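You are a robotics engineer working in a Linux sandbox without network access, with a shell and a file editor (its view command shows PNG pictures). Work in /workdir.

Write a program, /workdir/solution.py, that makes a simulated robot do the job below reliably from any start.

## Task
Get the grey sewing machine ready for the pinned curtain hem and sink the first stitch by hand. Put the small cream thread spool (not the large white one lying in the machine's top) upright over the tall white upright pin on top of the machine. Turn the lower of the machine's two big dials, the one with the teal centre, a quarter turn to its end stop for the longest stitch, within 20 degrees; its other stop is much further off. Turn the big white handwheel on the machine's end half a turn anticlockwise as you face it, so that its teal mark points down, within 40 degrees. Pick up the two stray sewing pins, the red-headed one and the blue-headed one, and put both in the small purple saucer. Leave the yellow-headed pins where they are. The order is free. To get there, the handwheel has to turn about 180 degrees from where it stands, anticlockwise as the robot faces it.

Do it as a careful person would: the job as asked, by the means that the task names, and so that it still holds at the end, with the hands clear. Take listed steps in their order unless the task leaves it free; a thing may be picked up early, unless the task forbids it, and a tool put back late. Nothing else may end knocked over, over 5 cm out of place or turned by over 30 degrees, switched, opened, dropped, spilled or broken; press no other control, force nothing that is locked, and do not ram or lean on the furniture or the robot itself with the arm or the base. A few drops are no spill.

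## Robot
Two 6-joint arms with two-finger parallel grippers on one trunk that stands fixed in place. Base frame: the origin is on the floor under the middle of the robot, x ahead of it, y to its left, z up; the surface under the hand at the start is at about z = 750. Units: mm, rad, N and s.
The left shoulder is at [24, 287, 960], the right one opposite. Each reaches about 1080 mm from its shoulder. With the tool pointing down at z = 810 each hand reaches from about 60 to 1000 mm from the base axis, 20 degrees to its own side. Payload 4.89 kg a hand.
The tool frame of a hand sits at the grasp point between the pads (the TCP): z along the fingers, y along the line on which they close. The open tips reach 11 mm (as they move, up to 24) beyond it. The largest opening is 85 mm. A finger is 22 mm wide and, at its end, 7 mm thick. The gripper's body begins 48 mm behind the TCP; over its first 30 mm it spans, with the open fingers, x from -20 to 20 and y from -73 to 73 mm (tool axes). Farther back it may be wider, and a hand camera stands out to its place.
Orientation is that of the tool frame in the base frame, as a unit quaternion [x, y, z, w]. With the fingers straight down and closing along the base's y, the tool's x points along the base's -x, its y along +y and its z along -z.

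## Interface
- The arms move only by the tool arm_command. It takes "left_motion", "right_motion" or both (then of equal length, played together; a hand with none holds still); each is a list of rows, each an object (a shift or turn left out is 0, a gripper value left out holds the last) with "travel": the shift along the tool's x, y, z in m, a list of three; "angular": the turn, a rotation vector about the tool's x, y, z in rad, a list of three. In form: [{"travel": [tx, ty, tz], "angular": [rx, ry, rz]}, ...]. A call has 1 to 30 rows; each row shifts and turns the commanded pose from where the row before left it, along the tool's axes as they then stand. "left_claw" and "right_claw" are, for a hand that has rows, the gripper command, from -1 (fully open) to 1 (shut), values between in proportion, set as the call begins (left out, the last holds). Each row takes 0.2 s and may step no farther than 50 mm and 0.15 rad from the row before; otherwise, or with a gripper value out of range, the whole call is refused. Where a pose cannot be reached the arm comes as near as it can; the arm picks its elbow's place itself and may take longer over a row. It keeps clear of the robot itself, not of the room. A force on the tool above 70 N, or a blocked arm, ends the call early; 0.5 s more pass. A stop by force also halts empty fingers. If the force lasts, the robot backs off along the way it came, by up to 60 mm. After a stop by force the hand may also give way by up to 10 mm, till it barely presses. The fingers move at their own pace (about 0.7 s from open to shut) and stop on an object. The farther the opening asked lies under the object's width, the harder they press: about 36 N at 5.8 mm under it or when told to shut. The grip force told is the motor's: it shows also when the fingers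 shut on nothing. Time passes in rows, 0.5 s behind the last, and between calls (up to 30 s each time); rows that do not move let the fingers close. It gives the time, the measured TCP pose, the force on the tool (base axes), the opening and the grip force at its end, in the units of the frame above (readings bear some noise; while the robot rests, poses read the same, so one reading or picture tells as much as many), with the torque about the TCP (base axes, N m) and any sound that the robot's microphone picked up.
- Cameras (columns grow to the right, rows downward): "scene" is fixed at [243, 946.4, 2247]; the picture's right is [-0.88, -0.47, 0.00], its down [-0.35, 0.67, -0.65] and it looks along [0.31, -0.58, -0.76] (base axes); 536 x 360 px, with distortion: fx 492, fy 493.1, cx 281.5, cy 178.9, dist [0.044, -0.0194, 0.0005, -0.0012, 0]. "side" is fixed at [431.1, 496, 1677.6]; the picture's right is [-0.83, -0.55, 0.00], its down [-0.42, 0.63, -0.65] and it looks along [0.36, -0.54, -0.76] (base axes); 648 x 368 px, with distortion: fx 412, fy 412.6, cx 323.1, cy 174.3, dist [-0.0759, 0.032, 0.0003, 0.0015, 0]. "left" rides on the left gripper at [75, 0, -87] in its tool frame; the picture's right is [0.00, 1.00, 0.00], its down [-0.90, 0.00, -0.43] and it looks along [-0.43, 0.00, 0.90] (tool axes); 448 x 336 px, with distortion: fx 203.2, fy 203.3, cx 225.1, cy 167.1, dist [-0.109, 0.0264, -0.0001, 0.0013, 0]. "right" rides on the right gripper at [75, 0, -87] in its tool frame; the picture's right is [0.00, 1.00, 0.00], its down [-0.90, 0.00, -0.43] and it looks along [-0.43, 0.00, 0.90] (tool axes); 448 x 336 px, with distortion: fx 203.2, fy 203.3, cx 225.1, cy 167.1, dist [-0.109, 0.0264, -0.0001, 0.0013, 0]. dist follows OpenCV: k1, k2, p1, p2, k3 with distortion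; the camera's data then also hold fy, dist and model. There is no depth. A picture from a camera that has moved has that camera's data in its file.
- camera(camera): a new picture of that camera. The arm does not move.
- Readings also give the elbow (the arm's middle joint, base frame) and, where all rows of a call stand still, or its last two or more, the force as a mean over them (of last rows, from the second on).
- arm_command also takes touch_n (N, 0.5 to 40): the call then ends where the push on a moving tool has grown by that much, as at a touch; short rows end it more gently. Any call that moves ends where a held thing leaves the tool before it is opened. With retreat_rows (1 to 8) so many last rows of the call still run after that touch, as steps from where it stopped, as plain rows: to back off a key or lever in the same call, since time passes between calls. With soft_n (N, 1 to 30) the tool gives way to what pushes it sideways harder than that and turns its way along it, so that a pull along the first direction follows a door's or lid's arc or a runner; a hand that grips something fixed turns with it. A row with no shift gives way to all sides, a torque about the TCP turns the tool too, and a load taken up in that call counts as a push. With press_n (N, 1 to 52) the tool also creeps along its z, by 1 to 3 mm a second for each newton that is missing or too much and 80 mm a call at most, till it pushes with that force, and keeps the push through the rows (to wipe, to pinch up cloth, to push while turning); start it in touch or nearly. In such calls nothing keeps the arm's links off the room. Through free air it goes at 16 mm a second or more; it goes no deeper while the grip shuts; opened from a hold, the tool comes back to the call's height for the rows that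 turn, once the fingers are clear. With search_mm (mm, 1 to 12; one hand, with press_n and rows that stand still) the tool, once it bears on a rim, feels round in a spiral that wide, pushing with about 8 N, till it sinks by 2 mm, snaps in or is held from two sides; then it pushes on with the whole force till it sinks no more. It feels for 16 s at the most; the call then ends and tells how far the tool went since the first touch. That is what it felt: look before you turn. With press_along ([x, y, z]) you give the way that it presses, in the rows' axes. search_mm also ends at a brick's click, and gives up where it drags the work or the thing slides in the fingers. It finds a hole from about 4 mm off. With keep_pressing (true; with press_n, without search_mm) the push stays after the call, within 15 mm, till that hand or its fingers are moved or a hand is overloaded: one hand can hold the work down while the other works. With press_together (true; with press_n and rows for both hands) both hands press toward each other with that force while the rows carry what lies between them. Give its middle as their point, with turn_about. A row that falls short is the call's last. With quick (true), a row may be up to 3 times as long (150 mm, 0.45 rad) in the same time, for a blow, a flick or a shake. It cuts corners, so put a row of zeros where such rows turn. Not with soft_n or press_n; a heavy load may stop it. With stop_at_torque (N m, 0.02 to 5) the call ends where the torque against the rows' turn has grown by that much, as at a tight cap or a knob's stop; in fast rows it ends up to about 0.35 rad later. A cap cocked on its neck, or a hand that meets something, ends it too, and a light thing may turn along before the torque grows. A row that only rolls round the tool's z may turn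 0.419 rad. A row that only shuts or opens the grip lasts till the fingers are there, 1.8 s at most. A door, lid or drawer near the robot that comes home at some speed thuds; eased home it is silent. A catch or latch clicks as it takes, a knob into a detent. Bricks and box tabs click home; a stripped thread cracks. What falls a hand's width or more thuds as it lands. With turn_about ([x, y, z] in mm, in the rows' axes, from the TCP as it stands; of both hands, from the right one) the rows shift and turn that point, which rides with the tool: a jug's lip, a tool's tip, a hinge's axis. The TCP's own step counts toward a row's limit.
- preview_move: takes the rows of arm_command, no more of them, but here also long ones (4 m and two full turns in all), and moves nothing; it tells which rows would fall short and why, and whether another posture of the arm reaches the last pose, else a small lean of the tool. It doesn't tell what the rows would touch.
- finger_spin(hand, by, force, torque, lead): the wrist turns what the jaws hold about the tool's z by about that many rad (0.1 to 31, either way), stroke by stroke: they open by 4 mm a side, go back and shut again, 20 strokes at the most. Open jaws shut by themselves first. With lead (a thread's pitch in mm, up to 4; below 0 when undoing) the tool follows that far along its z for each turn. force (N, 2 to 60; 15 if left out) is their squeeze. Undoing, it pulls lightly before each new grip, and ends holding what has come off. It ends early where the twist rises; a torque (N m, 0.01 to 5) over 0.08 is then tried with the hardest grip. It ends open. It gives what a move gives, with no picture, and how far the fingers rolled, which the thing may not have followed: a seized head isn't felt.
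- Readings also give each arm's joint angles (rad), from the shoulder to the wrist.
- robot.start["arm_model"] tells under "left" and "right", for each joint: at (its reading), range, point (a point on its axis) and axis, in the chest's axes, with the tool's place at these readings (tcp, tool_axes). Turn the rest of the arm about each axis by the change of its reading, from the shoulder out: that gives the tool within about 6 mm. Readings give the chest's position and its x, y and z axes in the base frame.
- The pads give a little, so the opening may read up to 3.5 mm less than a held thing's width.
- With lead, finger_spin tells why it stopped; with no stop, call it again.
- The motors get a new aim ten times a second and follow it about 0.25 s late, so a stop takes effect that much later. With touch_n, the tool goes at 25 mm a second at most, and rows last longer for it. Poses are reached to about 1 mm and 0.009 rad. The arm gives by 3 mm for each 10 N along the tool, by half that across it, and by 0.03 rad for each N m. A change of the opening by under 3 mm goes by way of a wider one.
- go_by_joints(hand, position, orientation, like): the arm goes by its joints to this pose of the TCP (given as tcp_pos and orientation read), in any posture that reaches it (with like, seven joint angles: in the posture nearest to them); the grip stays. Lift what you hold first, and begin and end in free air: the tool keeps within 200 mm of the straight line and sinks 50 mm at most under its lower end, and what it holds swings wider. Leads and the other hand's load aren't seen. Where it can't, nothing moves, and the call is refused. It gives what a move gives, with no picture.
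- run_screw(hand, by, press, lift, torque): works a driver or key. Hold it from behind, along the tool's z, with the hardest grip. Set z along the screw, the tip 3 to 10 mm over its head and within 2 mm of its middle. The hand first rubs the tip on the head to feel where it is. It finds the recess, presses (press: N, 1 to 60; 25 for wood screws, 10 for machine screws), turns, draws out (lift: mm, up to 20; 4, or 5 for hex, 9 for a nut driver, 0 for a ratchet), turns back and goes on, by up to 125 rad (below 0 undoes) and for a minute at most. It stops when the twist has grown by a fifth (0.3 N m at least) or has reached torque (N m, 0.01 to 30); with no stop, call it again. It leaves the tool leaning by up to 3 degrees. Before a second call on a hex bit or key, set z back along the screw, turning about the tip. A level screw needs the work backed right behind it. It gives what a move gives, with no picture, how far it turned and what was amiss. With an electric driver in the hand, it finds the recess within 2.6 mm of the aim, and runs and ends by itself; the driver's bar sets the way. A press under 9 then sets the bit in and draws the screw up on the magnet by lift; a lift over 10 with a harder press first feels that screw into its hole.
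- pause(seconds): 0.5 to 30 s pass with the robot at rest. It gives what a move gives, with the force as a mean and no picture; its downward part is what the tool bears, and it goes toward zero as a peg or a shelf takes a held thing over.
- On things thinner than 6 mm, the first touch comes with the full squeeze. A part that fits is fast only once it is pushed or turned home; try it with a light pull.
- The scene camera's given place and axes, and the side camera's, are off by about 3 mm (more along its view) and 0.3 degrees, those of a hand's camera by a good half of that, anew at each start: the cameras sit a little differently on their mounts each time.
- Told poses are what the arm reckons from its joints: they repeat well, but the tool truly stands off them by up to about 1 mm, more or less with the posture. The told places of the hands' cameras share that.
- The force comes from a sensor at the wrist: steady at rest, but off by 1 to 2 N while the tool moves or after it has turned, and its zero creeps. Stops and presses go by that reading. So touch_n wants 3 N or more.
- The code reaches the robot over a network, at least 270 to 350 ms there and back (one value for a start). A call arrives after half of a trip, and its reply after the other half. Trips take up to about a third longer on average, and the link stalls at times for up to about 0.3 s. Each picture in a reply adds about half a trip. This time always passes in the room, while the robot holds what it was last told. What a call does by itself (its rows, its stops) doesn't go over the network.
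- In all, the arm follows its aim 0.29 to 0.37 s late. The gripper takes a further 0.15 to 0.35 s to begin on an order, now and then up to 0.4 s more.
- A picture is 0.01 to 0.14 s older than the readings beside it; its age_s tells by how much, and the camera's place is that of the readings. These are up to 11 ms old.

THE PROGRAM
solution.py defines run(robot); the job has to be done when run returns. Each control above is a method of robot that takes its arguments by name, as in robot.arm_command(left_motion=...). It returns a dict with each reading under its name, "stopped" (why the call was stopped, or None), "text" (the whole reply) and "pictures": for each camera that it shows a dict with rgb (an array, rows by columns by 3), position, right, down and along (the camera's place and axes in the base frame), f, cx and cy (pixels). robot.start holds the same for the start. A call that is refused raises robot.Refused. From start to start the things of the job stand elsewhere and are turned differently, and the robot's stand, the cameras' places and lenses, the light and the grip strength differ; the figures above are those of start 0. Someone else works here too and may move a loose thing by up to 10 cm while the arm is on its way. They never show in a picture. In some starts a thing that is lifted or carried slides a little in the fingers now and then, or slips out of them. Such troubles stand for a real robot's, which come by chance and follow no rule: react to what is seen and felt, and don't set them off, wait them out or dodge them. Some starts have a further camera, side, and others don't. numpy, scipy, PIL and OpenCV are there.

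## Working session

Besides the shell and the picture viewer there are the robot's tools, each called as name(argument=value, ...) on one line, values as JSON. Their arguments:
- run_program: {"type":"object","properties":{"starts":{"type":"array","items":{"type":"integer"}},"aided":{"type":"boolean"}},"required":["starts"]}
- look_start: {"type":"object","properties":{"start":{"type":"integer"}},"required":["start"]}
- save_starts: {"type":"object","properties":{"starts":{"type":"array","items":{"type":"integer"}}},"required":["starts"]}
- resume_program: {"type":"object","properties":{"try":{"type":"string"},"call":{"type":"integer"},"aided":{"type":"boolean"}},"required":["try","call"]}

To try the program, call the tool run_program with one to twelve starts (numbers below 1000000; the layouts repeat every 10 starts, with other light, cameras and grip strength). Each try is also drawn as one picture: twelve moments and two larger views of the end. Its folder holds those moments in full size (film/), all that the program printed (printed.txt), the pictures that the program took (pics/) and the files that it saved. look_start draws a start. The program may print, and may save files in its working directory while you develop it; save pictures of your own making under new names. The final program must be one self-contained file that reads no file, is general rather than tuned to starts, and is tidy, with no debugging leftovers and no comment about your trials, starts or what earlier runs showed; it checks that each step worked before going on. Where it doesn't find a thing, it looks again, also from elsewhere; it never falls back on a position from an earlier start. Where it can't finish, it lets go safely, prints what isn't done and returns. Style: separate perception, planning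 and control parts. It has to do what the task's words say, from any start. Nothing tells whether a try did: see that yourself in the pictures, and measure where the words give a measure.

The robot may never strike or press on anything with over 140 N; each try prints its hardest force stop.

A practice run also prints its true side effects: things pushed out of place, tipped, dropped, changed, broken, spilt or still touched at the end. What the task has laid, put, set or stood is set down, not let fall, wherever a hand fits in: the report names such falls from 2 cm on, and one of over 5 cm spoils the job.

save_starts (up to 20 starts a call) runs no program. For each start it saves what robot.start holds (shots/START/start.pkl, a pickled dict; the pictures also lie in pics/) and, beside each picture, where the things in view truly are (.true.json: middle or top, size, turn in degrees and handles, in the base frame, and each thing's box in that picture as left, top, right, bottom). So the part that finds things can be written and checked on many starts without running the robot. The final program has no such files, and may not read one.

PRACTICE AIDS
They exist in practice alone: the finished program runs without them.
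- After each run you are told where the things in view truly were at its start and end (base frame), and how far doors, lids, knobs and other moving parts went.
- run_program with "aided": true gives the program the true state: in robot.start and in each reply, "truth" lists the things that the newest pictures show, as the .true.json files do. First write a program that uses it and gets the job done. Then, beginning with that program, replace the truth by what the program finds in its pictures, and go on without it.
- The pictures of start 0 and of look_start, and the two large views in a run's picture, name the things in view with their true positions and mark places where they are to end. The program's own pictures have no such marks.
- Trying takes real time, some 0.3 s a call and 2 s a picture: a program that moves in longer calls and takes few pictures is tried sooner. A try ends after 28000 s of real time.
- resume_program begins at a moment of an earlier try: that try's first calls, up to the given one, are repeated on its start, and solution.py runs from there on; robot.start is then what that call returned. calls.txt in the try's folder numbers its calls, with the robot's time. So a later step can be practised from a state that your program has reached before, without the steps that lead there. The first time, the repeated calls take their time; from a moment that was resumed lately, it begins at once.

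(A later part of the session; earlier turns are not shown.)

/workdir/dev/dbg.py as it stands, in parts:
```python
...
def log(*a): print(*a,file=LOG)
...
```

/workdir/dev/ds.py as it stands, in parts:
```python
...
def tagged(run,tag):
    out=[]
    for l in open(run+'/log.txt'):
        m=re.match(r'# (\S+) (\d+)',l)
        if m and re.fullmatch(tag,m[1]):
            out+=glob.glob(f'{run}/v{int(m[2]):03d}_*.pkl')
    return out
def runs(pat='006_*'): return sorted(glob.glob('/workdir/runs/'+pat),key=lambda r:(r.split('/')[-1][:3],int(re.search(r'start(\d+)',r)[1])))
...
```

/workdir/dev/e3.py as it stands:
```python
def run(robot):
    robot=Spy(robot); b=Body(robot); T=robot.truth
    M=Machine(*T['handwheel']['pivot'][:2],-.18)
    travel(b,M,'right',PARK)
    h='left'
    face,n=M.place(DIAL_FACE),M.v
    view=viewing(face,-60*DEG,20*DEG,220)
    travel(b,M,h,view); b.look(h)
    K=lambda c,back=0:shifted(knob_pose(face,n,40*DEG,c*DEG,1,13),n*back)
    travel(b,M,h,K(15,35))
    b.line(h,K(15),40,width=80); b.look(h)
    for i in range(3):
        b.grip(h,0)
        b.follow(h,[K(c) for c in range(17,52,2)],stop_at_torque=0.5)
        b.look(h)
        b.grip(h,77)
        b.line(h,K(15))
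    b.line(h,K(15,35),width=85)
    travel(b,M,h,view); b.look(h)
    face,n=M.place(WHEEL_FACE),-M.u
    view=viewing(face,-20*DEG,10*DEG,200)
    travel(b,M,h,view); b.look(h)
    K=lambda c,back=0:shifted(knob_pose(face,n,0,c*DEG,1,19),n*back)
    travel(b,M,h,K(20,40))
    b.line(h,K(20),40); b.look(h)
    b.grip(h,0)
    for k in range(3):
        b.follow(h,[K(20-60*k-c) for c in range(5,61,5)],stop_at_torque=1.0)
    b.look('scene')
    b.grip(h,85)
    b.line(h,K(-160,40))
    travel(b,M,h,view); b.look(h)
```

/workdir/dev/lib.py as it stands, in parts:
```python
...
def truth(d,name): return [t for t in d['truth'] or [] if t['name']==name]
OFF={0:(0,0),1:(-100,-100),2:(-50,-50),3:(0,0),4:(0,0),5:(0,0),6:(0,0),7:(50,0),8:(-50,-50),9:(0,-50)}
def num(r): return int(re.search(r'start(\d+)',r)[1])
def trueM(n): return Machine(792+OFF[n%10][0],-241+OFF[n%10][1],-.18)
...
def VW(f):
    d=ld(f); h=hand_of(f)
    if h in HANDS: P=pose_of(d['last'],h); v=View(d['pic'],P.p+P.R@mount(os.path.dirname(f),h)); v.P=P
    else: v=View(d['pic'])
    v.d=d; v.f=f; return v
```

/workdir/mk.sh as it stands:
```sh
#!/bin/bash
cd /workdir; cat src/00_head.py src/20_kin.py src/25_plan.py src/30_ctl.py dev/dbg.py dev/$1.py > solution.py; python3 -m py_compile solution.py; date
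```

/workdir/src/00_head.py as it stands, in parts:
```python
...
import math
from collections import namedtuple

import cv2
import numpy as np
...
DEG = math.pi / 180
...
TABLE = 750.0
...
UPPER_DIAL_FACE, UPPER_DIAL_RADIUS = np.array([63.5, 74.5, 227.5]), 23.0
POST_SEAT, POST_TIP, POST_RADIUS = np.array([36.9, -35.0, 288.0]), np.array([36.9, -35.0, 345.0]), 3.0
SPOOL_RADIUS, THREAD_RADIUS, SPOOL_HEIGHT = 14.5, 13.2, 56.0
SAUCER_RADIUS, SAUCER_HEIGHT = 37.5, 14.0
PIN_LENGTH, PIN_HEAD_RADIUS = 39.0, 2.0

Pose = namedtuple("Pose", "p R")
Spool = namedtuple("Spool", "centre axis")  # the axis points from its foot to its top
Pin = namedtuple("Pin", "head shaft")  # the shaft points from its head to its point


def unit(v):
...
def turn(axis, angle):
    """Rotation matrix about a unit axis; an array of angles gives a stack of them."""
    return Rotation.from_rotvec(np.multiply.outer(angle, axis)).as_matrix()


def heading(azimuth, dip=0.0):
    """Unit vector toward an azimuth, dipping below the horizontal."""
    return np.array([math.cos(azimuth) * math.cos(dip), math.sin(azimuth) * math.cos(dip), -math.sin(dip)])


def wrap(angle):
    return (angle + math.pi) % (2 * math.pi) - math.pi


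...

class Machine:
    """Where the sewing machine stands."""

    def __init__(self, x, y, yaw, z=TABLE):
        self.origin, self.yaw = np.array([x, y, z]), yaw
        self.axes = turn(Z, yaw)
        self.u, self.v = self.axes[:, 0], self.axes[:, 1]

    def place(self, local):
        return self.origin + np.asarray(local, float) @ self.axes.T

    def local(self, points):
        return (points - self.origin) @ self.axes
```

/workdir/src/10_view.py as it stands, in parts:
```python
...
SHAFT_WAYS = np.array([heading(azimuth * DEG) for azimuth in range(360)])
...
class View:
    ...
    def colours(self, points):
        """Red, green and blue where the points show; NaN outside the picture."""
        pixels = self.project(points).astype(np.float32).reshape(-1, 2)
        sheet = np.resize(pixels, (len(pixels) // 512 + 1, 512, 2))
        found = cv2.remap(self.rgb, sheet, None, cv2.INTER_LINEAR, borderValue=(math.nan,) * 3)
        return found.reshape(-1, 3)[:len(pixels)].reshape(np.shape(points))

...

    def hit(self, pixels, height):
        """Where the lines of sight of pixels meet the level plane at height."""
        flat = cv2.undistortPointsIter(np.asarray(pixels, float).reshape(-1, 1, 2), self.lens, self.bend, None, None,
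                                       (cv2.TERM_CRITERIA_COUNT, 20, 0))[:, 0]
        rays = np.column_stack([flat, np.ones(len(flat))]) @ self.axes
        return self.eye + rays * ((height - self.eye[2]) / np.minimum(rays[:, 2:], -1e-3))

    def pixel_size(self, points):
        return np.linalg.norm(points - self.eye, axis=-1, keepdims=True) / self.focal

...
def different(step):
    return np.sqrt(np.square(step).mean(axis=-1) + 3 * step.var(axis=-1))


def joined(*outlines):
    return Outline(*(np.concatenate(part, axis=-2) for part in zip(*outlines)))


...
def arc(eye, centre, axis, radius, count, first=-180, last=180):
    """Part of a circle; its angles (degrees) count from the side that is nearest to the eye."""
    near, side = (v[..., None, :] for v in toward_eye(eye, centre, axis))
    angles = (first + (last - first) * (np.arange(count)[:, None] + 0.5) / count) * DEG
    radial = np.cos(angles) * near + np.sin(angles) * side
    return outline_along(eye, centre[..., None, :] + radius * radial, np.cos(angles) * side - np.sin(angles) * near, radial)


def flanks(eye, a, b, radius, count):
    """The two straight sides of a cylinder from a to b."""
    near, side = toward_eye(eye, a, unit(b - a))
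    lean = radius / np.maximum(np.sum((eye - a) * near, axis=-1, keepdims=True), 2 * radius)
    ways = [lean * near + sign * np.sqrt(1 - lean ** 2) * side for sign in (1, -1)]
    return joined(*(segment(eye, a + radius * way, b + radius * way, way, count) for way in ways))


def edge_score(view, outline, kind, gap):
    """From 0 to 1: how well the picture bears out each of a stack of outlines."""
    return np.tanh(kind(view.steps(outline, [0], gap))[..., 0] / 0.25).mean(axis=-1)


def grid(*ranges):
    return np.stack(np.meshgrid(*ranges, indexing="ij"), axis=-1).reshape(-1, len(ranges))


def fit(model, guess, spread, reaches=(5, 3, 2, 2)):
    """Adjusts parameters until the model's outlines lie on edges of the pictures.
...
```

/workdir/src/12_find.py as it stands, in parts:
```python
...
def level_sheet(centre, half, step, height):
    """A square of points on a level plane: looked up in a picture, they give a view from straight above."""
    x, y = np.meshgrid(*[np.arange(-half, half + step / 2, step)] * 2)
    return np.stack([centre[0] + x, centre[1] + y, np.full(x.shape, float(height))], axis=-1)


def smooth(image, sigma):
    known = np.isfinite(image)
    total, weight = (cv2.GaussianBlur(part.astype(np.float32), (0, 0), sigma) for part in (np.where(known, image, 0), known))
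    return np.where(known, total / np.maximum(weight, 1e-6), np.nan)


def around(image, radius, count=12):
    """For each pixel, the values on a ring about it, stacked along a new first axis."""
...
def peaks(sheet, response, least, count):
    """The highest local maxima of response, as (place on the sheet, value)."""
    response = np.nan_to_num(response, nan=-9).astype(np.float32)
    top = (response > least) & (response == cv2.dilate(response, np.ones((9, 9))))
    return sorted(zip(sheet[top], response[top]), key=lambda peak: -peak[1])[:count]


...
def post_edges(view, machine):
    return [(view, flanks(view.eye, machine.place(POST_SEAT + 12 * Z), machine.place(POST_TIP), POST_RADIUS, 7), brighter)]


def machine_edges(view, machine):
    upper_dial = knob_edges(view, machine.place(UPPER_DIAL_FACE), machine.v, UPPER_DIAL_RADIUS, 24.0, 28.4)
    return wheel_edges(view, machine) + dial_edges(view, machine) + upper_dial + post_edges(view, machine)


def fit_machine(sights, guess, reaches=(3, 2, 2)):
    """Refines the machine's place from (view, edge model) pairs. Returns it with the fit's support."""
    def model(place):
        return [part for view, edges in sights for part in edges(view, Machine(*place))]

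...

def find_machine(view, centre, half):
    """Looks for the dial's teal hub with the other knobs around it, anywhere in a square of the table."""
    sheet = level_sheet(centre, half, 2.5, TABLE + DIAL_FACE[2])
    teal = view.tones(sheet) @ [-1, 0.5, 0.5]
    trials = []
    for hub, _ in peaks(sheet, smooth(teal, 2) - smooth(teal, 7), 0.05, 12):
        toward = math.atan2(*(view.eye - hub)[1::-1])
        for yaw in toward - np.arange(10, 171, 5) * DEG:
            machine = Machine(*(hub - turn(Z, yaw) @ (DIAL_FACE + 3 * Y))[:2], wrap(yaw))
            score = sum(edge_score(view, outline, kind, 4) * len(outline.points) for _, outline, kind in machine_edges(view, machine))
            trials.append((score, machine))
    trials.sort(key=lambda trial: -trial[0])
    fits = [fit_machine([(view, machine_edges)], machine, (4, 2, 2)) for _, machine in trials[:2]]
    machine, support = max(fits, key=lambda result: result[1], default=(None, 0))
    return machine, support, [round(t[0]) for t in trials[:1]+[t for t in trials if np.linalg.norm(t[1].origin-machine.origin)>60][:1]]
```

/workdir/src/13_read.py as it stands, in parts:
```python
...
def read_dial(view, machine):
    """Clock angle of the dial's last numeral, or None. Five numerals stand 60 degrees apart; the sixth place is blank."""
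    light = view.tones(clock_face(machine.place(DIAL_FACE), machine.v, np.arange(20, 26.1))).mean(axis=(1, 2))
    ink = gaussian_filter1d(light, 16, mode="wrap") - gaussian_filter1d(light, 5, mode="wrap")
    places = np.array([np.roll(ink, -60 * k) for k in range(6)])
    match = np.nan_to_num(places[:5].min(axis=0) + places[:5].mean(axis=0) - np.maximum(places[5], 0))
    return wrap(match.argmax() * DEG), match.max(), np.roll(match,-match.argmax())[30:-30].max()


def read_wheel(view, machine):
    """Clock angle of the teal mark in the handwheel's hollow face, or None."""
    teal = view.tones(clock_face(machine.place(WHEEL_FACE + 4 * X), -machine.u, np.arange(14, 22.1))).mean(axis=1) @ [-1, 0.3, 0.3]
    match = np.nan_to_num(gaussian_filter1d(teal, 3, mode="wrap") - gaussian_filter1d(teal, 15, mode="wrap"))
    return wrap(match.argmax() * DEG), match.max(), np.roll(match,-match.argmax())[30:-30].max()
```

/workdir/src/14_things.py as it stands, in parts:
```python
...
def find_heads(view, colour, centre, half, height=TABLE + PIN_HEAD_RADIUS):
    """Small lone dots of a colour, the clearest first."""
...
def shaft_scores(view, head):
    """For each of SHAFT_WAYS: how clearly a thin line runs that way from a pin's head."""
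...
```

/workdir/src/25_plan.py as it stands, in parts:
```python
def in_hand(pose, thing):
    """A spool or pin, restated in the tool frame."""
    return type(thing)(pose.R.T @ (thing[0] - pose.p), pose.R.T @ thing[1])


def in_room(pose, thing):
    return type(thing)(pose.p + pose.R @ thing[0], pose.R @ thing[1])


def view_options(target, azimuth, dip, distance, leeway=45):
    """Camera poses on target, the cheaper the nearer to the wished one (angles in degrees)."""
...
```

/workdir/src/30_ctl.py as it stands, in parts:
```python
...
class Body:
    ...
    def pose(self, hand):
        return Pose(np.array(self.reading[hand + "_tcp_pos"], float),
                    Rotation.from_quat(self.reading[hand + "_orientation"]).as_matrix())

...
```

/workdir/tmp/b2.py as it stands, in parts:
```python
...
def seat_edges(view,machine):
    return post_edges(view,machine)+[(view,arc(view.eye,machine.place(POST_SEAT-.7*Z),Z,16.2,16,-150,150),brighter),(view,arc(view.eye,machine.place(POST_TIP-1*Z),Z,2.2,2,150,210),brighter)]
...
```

```bash
cd /workdir && grep -l knob_pose dev/e*.py; grep -n -B3 -A16 'knob_pose' dev/e3.py | head -70; grep -h 'stop_at_torque' runs/00[234]*/log.txt runs/00[234]*/printed.txt | cut -c1-260 | head -14
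```

```text
dev/e3.py
6-    face,n=M.place(DIAL_FACE),M.v
7-    view=viewing(face,-60*DEG,20*DEG,220)
8-    travel(b,M,h,view); b.look(h)
9:    K=lambda c,back=0:shifted(knob_pose(face,n,40*DEG,c*DEG,1,13),n*back)
10-    travel(b,M,h,K(15,35))
11-    b.line(h,K(15),40,width=80); b.look(h)
12-    for i in range(3):
13-        b.grip(h,0)
14-        b.follow(h,[K(c) for c in range(17,52,2)],stop_at_torque=0.5)
15-        b.look(h)
16-        b.grip(h,77)
17-        b.line(h,K(15))
18-    b.line(h,K(15,35),width=85)
19-    travel(b,M,h,view); b.look(h)
20-    face,n=M.place(WHEEL_FACE),-M.u
21-    view=viewing(face,-20*DEG,10*DEG,200)
22-    travel(b,M,h,view); b.look(h)
23:    K=lambda c,back=0:shifted(knob_pose(face,n,0,c*DEG,1,19),n*back)
24-    travel(b,M,h,K(20,40))
25-    b.line(h,K(20),40); b.look(h)
26-    b.grip(h,0)
27-    for k in range(3):
28-        b.follow(h,[K(20-60*k-c) for c in range(5,61,5)],stop_at_torque=1.0)
29-    b.look('scene')
30-    b.grip(h,85)
31-    b.line(h,K(-160,40))
32-    travel(b,M,h,view); b.look(h)
8 20.3 left 18 {'stop_at_torque': 0.5} [822.6, -225.8, 886.6] F [6.0, -1.5, -0.8] T [-0.3, -0.08, 0.09] w 69.9 39.0 None []
13 32.2 left 18 {'stop_at_torque': 0.5} [822.1, -225.1, 886.7] F [2.3, 0.4, 0.8] T [-0.43, -0.11, 0.4] w 69.9 38.4 None []
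18 43.1 left 18 {'stop_at_torque': 0.5} [823.1, -225.2, 888.1] F [1.5, -0.6, 0.6] T [-0.08, 0.16, -0.18] w 69.9 38.8 stopped in row 12 (left hand): the torque grew by the amount asked; the commanded pose is now the measured one ['stopped in row 12 (left hand):
31 68.1 left 12 {'stop_at_torque': 1.0} [718.0, -287.2, 976.3] F [0.0, -3.7, 2.0] T [0.08, -0.07, -0.15] w 69.6 38.3 None []
32 71.5 left 12 {'stop_at_torque': 1.0} [717.5, -287.3, 976.5] F [1.6, -2.3, 6.0] T [-0.07, -0.57, 0.27] w 69.3 38.4 None []
33 74.9 left 12 {'stop_at_torque': 1.0} [718.3, -287.2, 976.9] F [-0.4, -1.3, 1.3] T [-0.05, -0.05, 0.19] w 69.3 38.1 None []
```

```bash
cd /workdir && grep -h '^tilt' runs/006*/log.txt | awk '{printf "%.0f ",$2}'; echo; cat > tmp/c2.py <<'E'
import sys; sys.path.insert(0,'/workdir/dev')
from lib import *
rows=[]
for r in runs():
    for tag in('survey','survey2','pintop','pinpre','saucer','spooltop'):
        for f in tagged(r,tag):
            v=VW(f); c=v.hit([[224,168]],750)[0]
            P=[(np.array([*t['centre'][:2],752])+18.5*heading(t['yaw']*DEG),t['yaw']+180,t['centre'][2]) for t in truth(v.d,'loose pin')]
            for col in('red','blue'):
                for h,resp,gmin,gmed in find_heads(v,col,c,230):
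                    s=shaft_scores(v,h); m=[p for p in P if np.linalg.norm(p[0]-h)<7]
                    if m and m[0][2]>752: continue
                    rows.append((bool(m),tag,col,num(r),round(float(resp),2),round(float(gmin),2),round(float(s.max()),2),round(float(np.median(s)),2),round(wrap((s.argmax()-m[0][1])*DEG)/DEG) if m else None,int(np.linalg.norm(h-v.eye)),(h[:2]-OFF[num(r)]).round().tolist()))
pickle.dump(rows,open('/workdir/tmp/rows.pkl','wb'))
for tag in('survey','survey2','pintop','pinpre'):
    T=[x for x in rows if x[0] and x[1]==tag]
    print(tag,len(T),'resp',np.quantile([x[4] for x in T],[0,.1,.5]),'shaft',np.quantile([x[6] for x in T],[0,.1,.5]),'med',np.quantile([x[7] for x in T],[0,.5,1]),'gmin',np.nanquantile([x[5] for x in T],[0,.1,.5]),'bad dir',[(x[8],x[6]) for x in T if abs(x[8])>8])
for x in sorted([x for x in rows if not x[0]],key=lambda x:-x[4])[:10]: print(x)
E
python3 tmp/c2.py
```

```text
0 0 0 0 0 0 0 0 0 0 0 0 0 0 0 0 0 0 0 0 
survey 30 resp [0.2   0.288 0.36 ] shaft [0.21  0.275 0.5  ] med [0.03 0.06 0.08] gmin [-0.25  -0.153 -0.045] bad dir [(20, 0.23), (123, 0.52), (-172, 0.21)]
survey2 21 resp [0.3 0.4 0.5] shaft [0.19 0.34 0.54] med [0.03 0.04 0.08] gmin [-0.28 -0.2  -0.08] bad dir [(143, 0.33), (48, 0.19), (123, 0.5)]
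pintop 29 resp [0.19 0.33 0.49] shaft [0.36  0.434 0.63 ] med [0.02 0.05 0.08] gmin [-0.37  -0.218 -0.05 ] bad dir []
pinpre 31 resp [0.22 0.28 0.46] shaft [0.3  0.36 0.7 ] med [0.02 0.06 0.09] gmin [-0.39 -0.3  -0.16] bad dir [(54, 0.33), (-24, 0.42), (51, 0.3), (-58, 0.36)]
(False, 'pinpre', 'blue', 8, 0.38, -0.14, 0.26, 0.06, None, 235, [745.0, 225.0])
(False, 'survey', 'red', 4, 0.34, -0.15, 0.26, 0.05, None, 261, [864.0, 139.0])
(False, 'pintop', 'red', 1, 0.3, -0.42, 0.36, 0.06, None, 195, [890.0, 240.0])
(False, 'pinpre', 'red', 6, 0.24, -1.43, 0.48, 0.11, None, 268, [788.0, 352.0])
(False, 'survey', 'red', 1, 0.2, 0.05, 0.65, 0.06, None, 253, [888.0, 240.0])
(False, 'pintop', 'red', 9, 0.17, 0.52, 0.59, 0.06, None, 264, [913.0, 186.0])
(False, 'pinpre', 'red', 3, 0.15, -0.3, 0.46, 0.06, None, 189, [808.0, 318.0])
(False, 'survey', 'red', 3, 0.14, -0.09, 0.33, 0.13, None, 247, [806.0, 320.0])
(False, 'spooltop', 'red', 9, 0.14, -0.35, 0.47, 0.09, None, 293, [810.0, 322.0])
(False, 'survey', 'red', 0, 0.13, -0.29, 0.37, 0.09, None, 249, [805.0, 321.0])
```

```bash
cd /workdir && cp -r src tmp/src_old && python3 - <<'E'
import re
def sub(f,a,b):
    s=open(f).read(); assert a in s,(f,a); open(f,'w').write(s.replace(a,b))
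s=open('src/12_find.py').read()
s=re.sub(r"    return machine, support, \[.*\n","    return machine if support > 0.72 else None\n",s)
s=s.replace('''def machine_edges(view, machine):''','''def seat_edges(view, machine):
    """The spool's post with the felt disc at its foot, as they show from close above."""
    felt = arc(view.eye, machine.place(POST_SEAT - 0.7 * Z), Z, FELT_RADIUS, 16, -150, 150)
    return post_edges(view, machine) + [(view, felt, brighter)]


def machine_edges(view, machine):''')
s=s.replace('''def find_machine(view''','''def refit_machine(view, edges, guess):
    """The machine's place as a close look at one part gives it; the guess where that part isn't clear."""
    machine, support = fit_machine([(view, edges)], guess, (5, 3, 2))
    return machine if support > 0.7 else guess


def find_machine(view''')
open('src/12_find.py','w').write(s)
sub('src/00_head.py','''POST_SEAT, POST_TIP, POST_RADIUS = np.array([36.9, -35.0, 288.0]), np.array([36.9, -35.0, 345.0]), 3.0
''','''POST_SEAT, POST_TIP = np.array([36.9, -35.0, 288.0]), np.array([36.9, -35.0, 345.0])
POST_RADIUS, FELT_RADIUS = 3.0, 16.2
''')
sub('src/00_head.py','14.5, 13.2, 56.0','14.5, 13.5, 56.0')
s=open('src/13_read.py').read()
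a='    return wrap(match.argmax() * DEG), match.max(), np.roll(match,-match.argmax())[30:-30].max()\n'
s=s.replace(a,'    return wrap(match.argmax() * DEG) if match.max() > 0.06 else None\n').replace('WHEEL_FACE + 4 * X','WHEEL_FACE + 8 * X')
open('src/13_read.py','w').write(s)
E
cat > src/14_things.py <<'E'
def bluer(step):
    return np.maximum(step[..., 2], 0)


def rim_contrast(image, inner, outer, enough):
    """For each pixel, from 0 to 1: how far all round the image is higher at radius inner than at radius outer."""
    return np.clip(np.nan_to_num(around(image, inner, 16) - around(image, outer, 16)) / enough, 0, 1).mean(axis=0)


def table_tone(view):
    """The table's colour in this picture: the middle one of its warm, fairly bright pixels."""
    tones = np.log(view.rgb[::4, ::4].reshape(-1, 3) + 10)
    warmth = np.minimum(tones[:, 0] - tones[:, 2], 0.3) + 0.2 * (tones[:, 0] > 4.3)
    return np.median(tones[warmth >= np.quantile(warmth, 0.9)], axis=0)


def find_saucer(view, centre, half):
    """The purple saucer, if it shows within half of centre."""
    def rim(place):
        return [(view, arc(view.eye, np.append(place, TABLE + SAUCER_HEIGHT - 1), Z, SAUCER_RADIUS, 48), bluer)]

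    sheet = level_sheet(centre, half + 46, 2.0, TABLE + SAUCER_HEIGHT)
    blue = smooth(view.tones(sheet) @ [0, -0.75, 1], 0.8)
    for middle, _ in peaks(sheet, smooth(rim_contrast(blue, SAUCER_RADIUS / 2 - 2.5, SAUCER_RADIUS / 2 + 2.5, 0.2), 1), 0.4, 5):
        place, support = fit(rim, middle[:2], np.full(2, 10.0))
        inside = arc(view.eye, np.append(place, middle[2]), Z, 0.85 * SAUCER_RADIUS, 24).points
        tones = np.nan_to_num(view.tones(inside) - table_tone(view))
        if support > 0.57 and np.median(tones @ [0.5, -1, 0.5]) > 0.06 and np.median(tones @ [0, -1, 1]) > 0.2:
            return Saucer(np.append(place, TABLE))
    return None


def spool_ends(spool):
    return spool.centre - SPOOL_HEIGHT / 2 * spool.axis, spool.centre + SPOOL_HEIGHT / 2 * spool.axis


def silhouette_edges(view, spool):
    """The spool's two sides and, of each end's rim, the half that bounds it in the picture."""
    parts = [flanks(view.eye, *spool_ends(spool), THREAD_RADIUS, 8)]
    for end, outward in zip(spool_ends(spool), (-spool.axis, spool.axis)):
        facing = np.sum((view.eye - end) * outward, axis=-1)[..., None, None] > 0
        parts.append(arc(view.eye, end, outward, SPOOL_RADIUS, 10, 180 * facing - 75, 180 * facing + 75))
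    return [(view, joined(*parts), different)]


def standing_edges(view, place):
    top = np.append(place, TABLE + SPOOL_HEIGHT)
    return [(view, arc(view.eye, top, Z, SPOOL_RADIUS, 24, 70, 290), different), (view, arc(view.eye, top, Z, 3.4, 10), darker),
            (view, arc(view.eye, top - 2 * Z, Z, SPOOL_RADIUS, 8, -60, 60), brighter),
            (view, arc(view.eye, top - (SPOOL_HEIGHT - 1.5) * Z, Z, SPOOL_RADIUS, 12, -80, 80), brighter)]


def held_edges(view, spool):
    """What shows of the spool between the fingers: its foot beyond them, and its top rim."""
    foot, top = spool_ends(spool)
    beyond = joined(arc(view.eye, foot, spool.axis, SPOOL_RADIUS, 16, -90, 90),
                    arc(view.eye, foot + 3 * spool.axis, spool.axis, SPOOL_RADIUS, 2, -170, 170),
                    flanks(view.eye, foot + 7 * spool.axis, foot + 16 * spool.axis, THREAD_RADIUS, 3))
    return [(view, beyond, different), (view, arc(view.eye, top, spool.axis, SPOOL_RADIUS, 24), different)]


def fit_best(model, guesses, spread, count):
    """Fits the model from the best-looking guess of each of the count best-looking rows of guesses."""
    scores = sum(edge_score(view, outline, kind, 2.5) for view, outline, kind in model(np.concatenate(guesses)))
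    scores = scores.reshape(len(guesses), -1)
    fits = [fit(model, guesses[row][scores[row].argmax()], spread, (2, 2)) for row in np.argsort(-scores.max(axis=1))[:count]]
    return max(fits, key=lambda result: result[1])


def find_standing_spool(view, centre, half):
    """Looks for the spool's bright top with the dark bore in it."""
    sheet = level_sheet(centre, half + 20, 1.5, TABLE + SPOOL_HEIGHT)
    light = smooth((view.tones(sheet) - table_tone(view)).mean(axis=-1), 0.8)
    face = np.sort(around(light, 6), axis=0)[1]
    for top, _ in peaks(sheet, np.minimum(face, 0.5) * np.maximum(face - light, 0), 0.03, 8):
        place, support = fit(lambda place: standing_edges(view, place), top[:2], np.full(2, 3.0), (3, 2))
        if support > 0.6:
            return Spool(np.append(place, TABLE + SPOOL_HEIGHT / 2), Z)
    return None


def find_lying_spool(view, centre, half):
    """Looks for a pale patch with the silhouette of a spool on its side."""
    def lying(place):
        return Spool(place * (X + Y) + (TABLE + SPOOL_RADIUS) * Z, turn(Z, place[..., 2]) @ X)

    sheet = level_sheet(centre, half + 30, 2.0, TABLE + SPOOL_RADIUS)
    light = (view.tones(sheet) - table_tone(view)).mean(axis=-1)
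    shifts = np.arange(-10, 11, 2.0)
    for middle, _ in peaks(sheet, smooth(light, 4) - smooth(light, 12), 0.08, 4):
        guesses = [grid(middle[0] + shifts, middle[1] + shifts, [azimuth * DEG]) for azimuth in range(0, 180, 10)]
        place, support = fit_best(lambda place: silhouette_edges(view, lying(place)), guesses, np.array([3, 3, 0.15]), 1)
        if support > 0.75:
            return lying(place)
    return None


def find_spool(view, centre, half):
    return find_standing_spool(view, centre, half) or find_lying_spool(view, centre, half)


def find_held_spool(view, pose, held):
    """How the spool sits in the hand now, having perhaps slid or swung between the pads; None if it isn't clear."""
    def slid(by):
        return Spool(held.centre + by * (X + Z), turn(Y, by[..., 1]) @ held.axis)

    shifts = np.arange(-12, 12.1)
    guesses = [grid(shifts, [swing * DEG], shifts) for swing in range(-24, 25, 4)]
    by, support = fit_best(lambda by: held_edges(view, in_room(pose, slid(by))), guesses, np.array([3, 0.1, 3]), 5)
    return slid(by) if support > 0.78 else None


def spool_on_post(view, machine):
    """Whether the spool stands over its post, all the way down."""
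    seated = machine.place(POST_SEAT + SPOOL_HEIGHT / 2 * Z)
    off, support = fit(lambda off: silhouette_edges(view, Spool(seated + off, Z)), np.zeros(3), np.array([1.5, 1.5, 5]), (4, 2, 2))
    return support > 0.55 and abs(off[2]) < 5


def tint(colours, colour):
    """How red, or how blue, colours are; yellow, white and grey count as neither."""
    return colours @ {"red": [1, -1.6, 0.6], "blue": [-0.4, -0.6, 1]}[colour] / (colours.mean(axis=-1) + 30)


def find_head(view, colour, centre, half, least):
    """The clearest small lone dot of a colour, level with centre, that stands out by least or more."""
    sheet = level_sheet(centre, half + 8, 1.0, centre[2])
    dots, table = smooth(tint(view.colours(sheet), colour), 0.8), table_tone(view)
    ground = np.maximum(around(dots, 5).max(axis=0), around(dots, 7.5, 16).max(axis=0))
    for head, _ in peaks(sheet, dots - np.maximum(ground, tint(np.exp(table), colour)), least, 4):
        beside_finger = (view.tones(arc(view.eye, head, Z, 7, 16).points) - table).mean(axis=-1).min() < -0.9
        if not beside_finger:
            patch = level_sheet(head, 4, 0.25, centre[2]).reshape(-1, 3)
            weight = np.nan_to_num(tint(view.colours(patch), colour))
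            weight = np.maximum(weight - (weight.max() + np.median(weight)) / 2, 0) + 1e-9
            return weight @ patch / weight.sum()
    return None


def shaft_scores(view, head):
    """For each of SHAFT_WAYS: how clearly a thin line runs that way from a pin's head."""
    along, beside = np.arange(5, PIN_LENGTH - 2, 1.0), np.cross(Z, SHAFT_WAYS)[:, None]
    line = head - 1.2 * Z + SHAFT_WAYS[:, None] * along[:, None]
    gap = max(1.8, 2.2 * view.pixel_size(head)[0])
    middle, left, right = (view.tones(line + aside * beside) for aside in (0, gap, -gap))
    to_left, to_right = (cv2.blur(np.nan_to_num(middle - side), (5, 1)) for side in (left, right))
    ridge = np.where(to_left * to_right > 0, np.sign(to_left) * np.minimum(np.abs(to_left), np.abs(to_right)), 0)
    return np.tanh(different(ridge) / 0.08).mean(axis=1)


def find_pin(colour, view, centre, half):
    """The pin with a head of that colour, lying on the table."""
    head = find_head(view, colour, np.append(centre[:2], TABLE + PIN_HEAD_RADIUS), half, 0.18)
    return None if head is None else Pin(head, SHAFT_WAYS[shaft_scores(view, head).argmax()])


def find_pin_in_saucer(colour, view, saucer):
    head = find_head(view, colour, saucer.foot + 6 * Z, 32, 0.08)
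    if head is None or np.linalg.norm(head - saucer.foot) > 35:
        return None
    return Pin(head, SHAFT_WAYS[shaft_scores(view, head).argmax()])


FINDERS = {"spool": find_spool, "saucer": find_saucer, **{colour + " pin": partial(find_pin, colour) for colour in PIN_COLOURS}}


E
python3 - <<'E'
import re,os
os.chdir('/workdir')
def sub(f,a,b):
    s=open(f).read(); assert a in s,(f,a); open(f,'w').write(s.replace(a,b))
sub('src/00_head.py','from collections import namedtuple\n','from collections import namedtuple\nfrom functools import partial\n')
sub('src/00_head.py','PIN_LENGTH, PIN_HEAD_RADIUS = 39.0, 2.0\n','PIN_LENGTH, PIN_HEAD_RADIUS = 39.0, 2.0\nPIN_COLOURS = ("red", "blue")\n')
sub('src/00_head.py','''to its point
''','''to its point
Saucer = namedtuple("Saucer", "foot")
''')
blk='''def in_hand(pose, thing):
    """A spool or pin, restated in the tool frame."""
    return type(thing)(pose.R.T @ (thing[0] - pose.p), pose.R.T @ thing[1])


def in_room(pose, thing):
    return type(thing)(pose.p + pose.R @ thing[0], pose.R @ thing[1])


'''
sub('src/25_plan.py',blk,'')
sub('src/00_head.py','class Machine:',blk.replace('pose.p + pose.R @ thing[0], pose.R @ thing[1]','pose.p + thing[0] @ pose.R.T, thing[1] @ pose.R.T')+'class Machine:')
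s=open('src/10_view.py').read()
i=s.index('    def hit('); j=s.index('    def pixel_size'); hit=s[i:j]
open('src/10_view.py','w').write(s[:i]+s[j:])
open('dev/lib.py','a').write('class _H:\n'+hit+'View.hit=_H.hit\n')
E
cat > tmp/c3.py <<'E'
import sys,time; sys.path.insert(0,'/workdir/dev'); sys.path.insert(0,'/workdir/tmp')
from lib import *
for r in runs():
    M=trueM(num(r)); w=VW(tagged(r,'wheel')[0]); d=VW(tagged(r,'dial')[0])
    out=[round(read_wheel(w,M)/DEG),round(read_dial(d,refit_machine(d,dial_edges,M))/DEG),spool_on_post(w,M)]
    if tagged(r,'hover'):
        v=VW(tagged(r,'hover')[0]); t=time.time(); h=find_held_spool(v,v.P,Spool(np.array([-3,0,17.]),turn(Y,.1)@[-.5,0,-.866])); out+=[h.centre.round(1),h.axis.round(2),round(time.time()-t,2),spool_on_post(VW(tagged(r,'placed')[0]),M),spool_on_post(v,M)]
    for f in tagged(r,'survey'):
        v=VW(f); c=v.hit([[224,168]],750)[0]; t=time.time()
        out.append({k:x[0][:2].round().tolist() for k,F in FINDERS.items() for x in [F(v,c,220)] if x}); out.append(round(time.time()-t,1))
    print(num(r),*out)
E
python3 tmp/c3.py
```

```text
0 5 -89 True [ 1.   0.  12.6] [-0.54  0.   -0.84] 0.3 True False {'spool': [826.0, 1.0], 'saucer': [727.0, 46.0], 'blue pin': [773.0, 165.0]} 0.1 {'spool': [827.0, 3.0], 'saucer': [728.0, 47.0], 'red pin': [787.0, 236.0], 'blue pin': [774.0, 165.0]} 0.1
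1 10 -90 True [ 1.6  0.  11.9] [-0.5   0.   -0.86] 0.25 True False {'spool': [680.0, 13.0], 'blue pin': [721.0, 110.0]} 0.1 {'spool': [680.0, 14.0], 'saucer': [598.0, 104.0], 'red pin': [788.0, 140.0], 'blue pin': [721.0, 110.0]} 0.1
2 6 -90 True [ 0.8  0.  12.9] [-0.52  0.   -0.85] 0.25 True True {'spool': [851.0, 136.0]} 0.1 {'spool': [851.0, 134.0], 'saucer': [941.0, 225.0], 'red pin': [816.0, 235.0], 'blue pin': [694.0, 145.0]} 0.1
3 7 -90 True [ 1.1  0.  12.1] [-0.51  0.   -0.86] 0.25 True True {'spool': [851.0, -11.0], 'saucer': [771.0, 67.0]} 0.1 {'spool': [850.0, -11.0], 'saucer': [771.0, 68.0], 'red pin': [825.0, 236.0], 'blue pin': [759.0, 238.0]} 0.1
4 7 -89 False {'spool': [901.0, 200.0], 'saucer': [743.0, 144.0], 'red pin': [865.0, 138.0]} 0.1 {'spool': [900.0, 200.0], 'saucer': [741.0, 145.0], 'red pin': [864.0, 139.0], 'blue pin': [834.0, 245.0]} 0.1
5 8 -90 True [ 1.5  0.  12. ] [-0.51  0.   -0.86] 0.25 True False {'spool': [876.0, 120.0], 'saucer': [704.0, -23.0], 'blue pin': [779.0, 169.0]} 0.1 {'spool': [945.0, -35.0], 'red pin': [822.0, 260.0], 'blue pin': [778.0, 169.0]} 0.3
6 5 -89 True [ 2.   0.  13.2] [-0.55  0.   -0.84] 0.26 True False {'spool': [799.0, 121.0], 'saucer': [711.0, -32.0], 'red pin': [830.0, 197.0], 'blue pin': [753.0, 158.0]} 0.1 {'spool': [799.0, 121.0], 'red pin': [830.0, 197.0], 'blue pin': [753.0, 158.0]} 0.1
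7 6 -90 True [ 1.9  0.  13.2] [-0.51  0.   -0.86] 0.25 True True {'spool': [859.0, 66.0], 'saucer': [948.0, 119.0], 'blue pin': [839.0, 165.0]} 0.1 {'spool': [859.0, 65.0], 'saucer': [948.0, 119.0], 'red pin': [914.0, 265.0], 'blue pin': [839.0, 164.0]} 0.1
8 8 -90 True [ 1.2  0.  12.5] [-0.51  0.   -0.86] 0.25 True False {'spool': [832.0, -45.0], 'saucer': [746.0, 45.0]} 0.1 {'saucer': [745.0, 46.0], 'red pin': [810.0, 211.0], 'blue pin': [695.0, 175.0]} 0.3
9 5 -89 True [ 1.6  0.  12.3] [-0.5   0.   -0.86] 0.26 True False {'saucer': [922.0, 133.0], 'red pin': [830.0, 110.0]} 0.3 {'spool': [716.0, 180.0], 'saucer': [921.0, 133.0], 'red pin': [829.0, 109.0], 'blue pin': [759.0, 157.0]} 0.1
```

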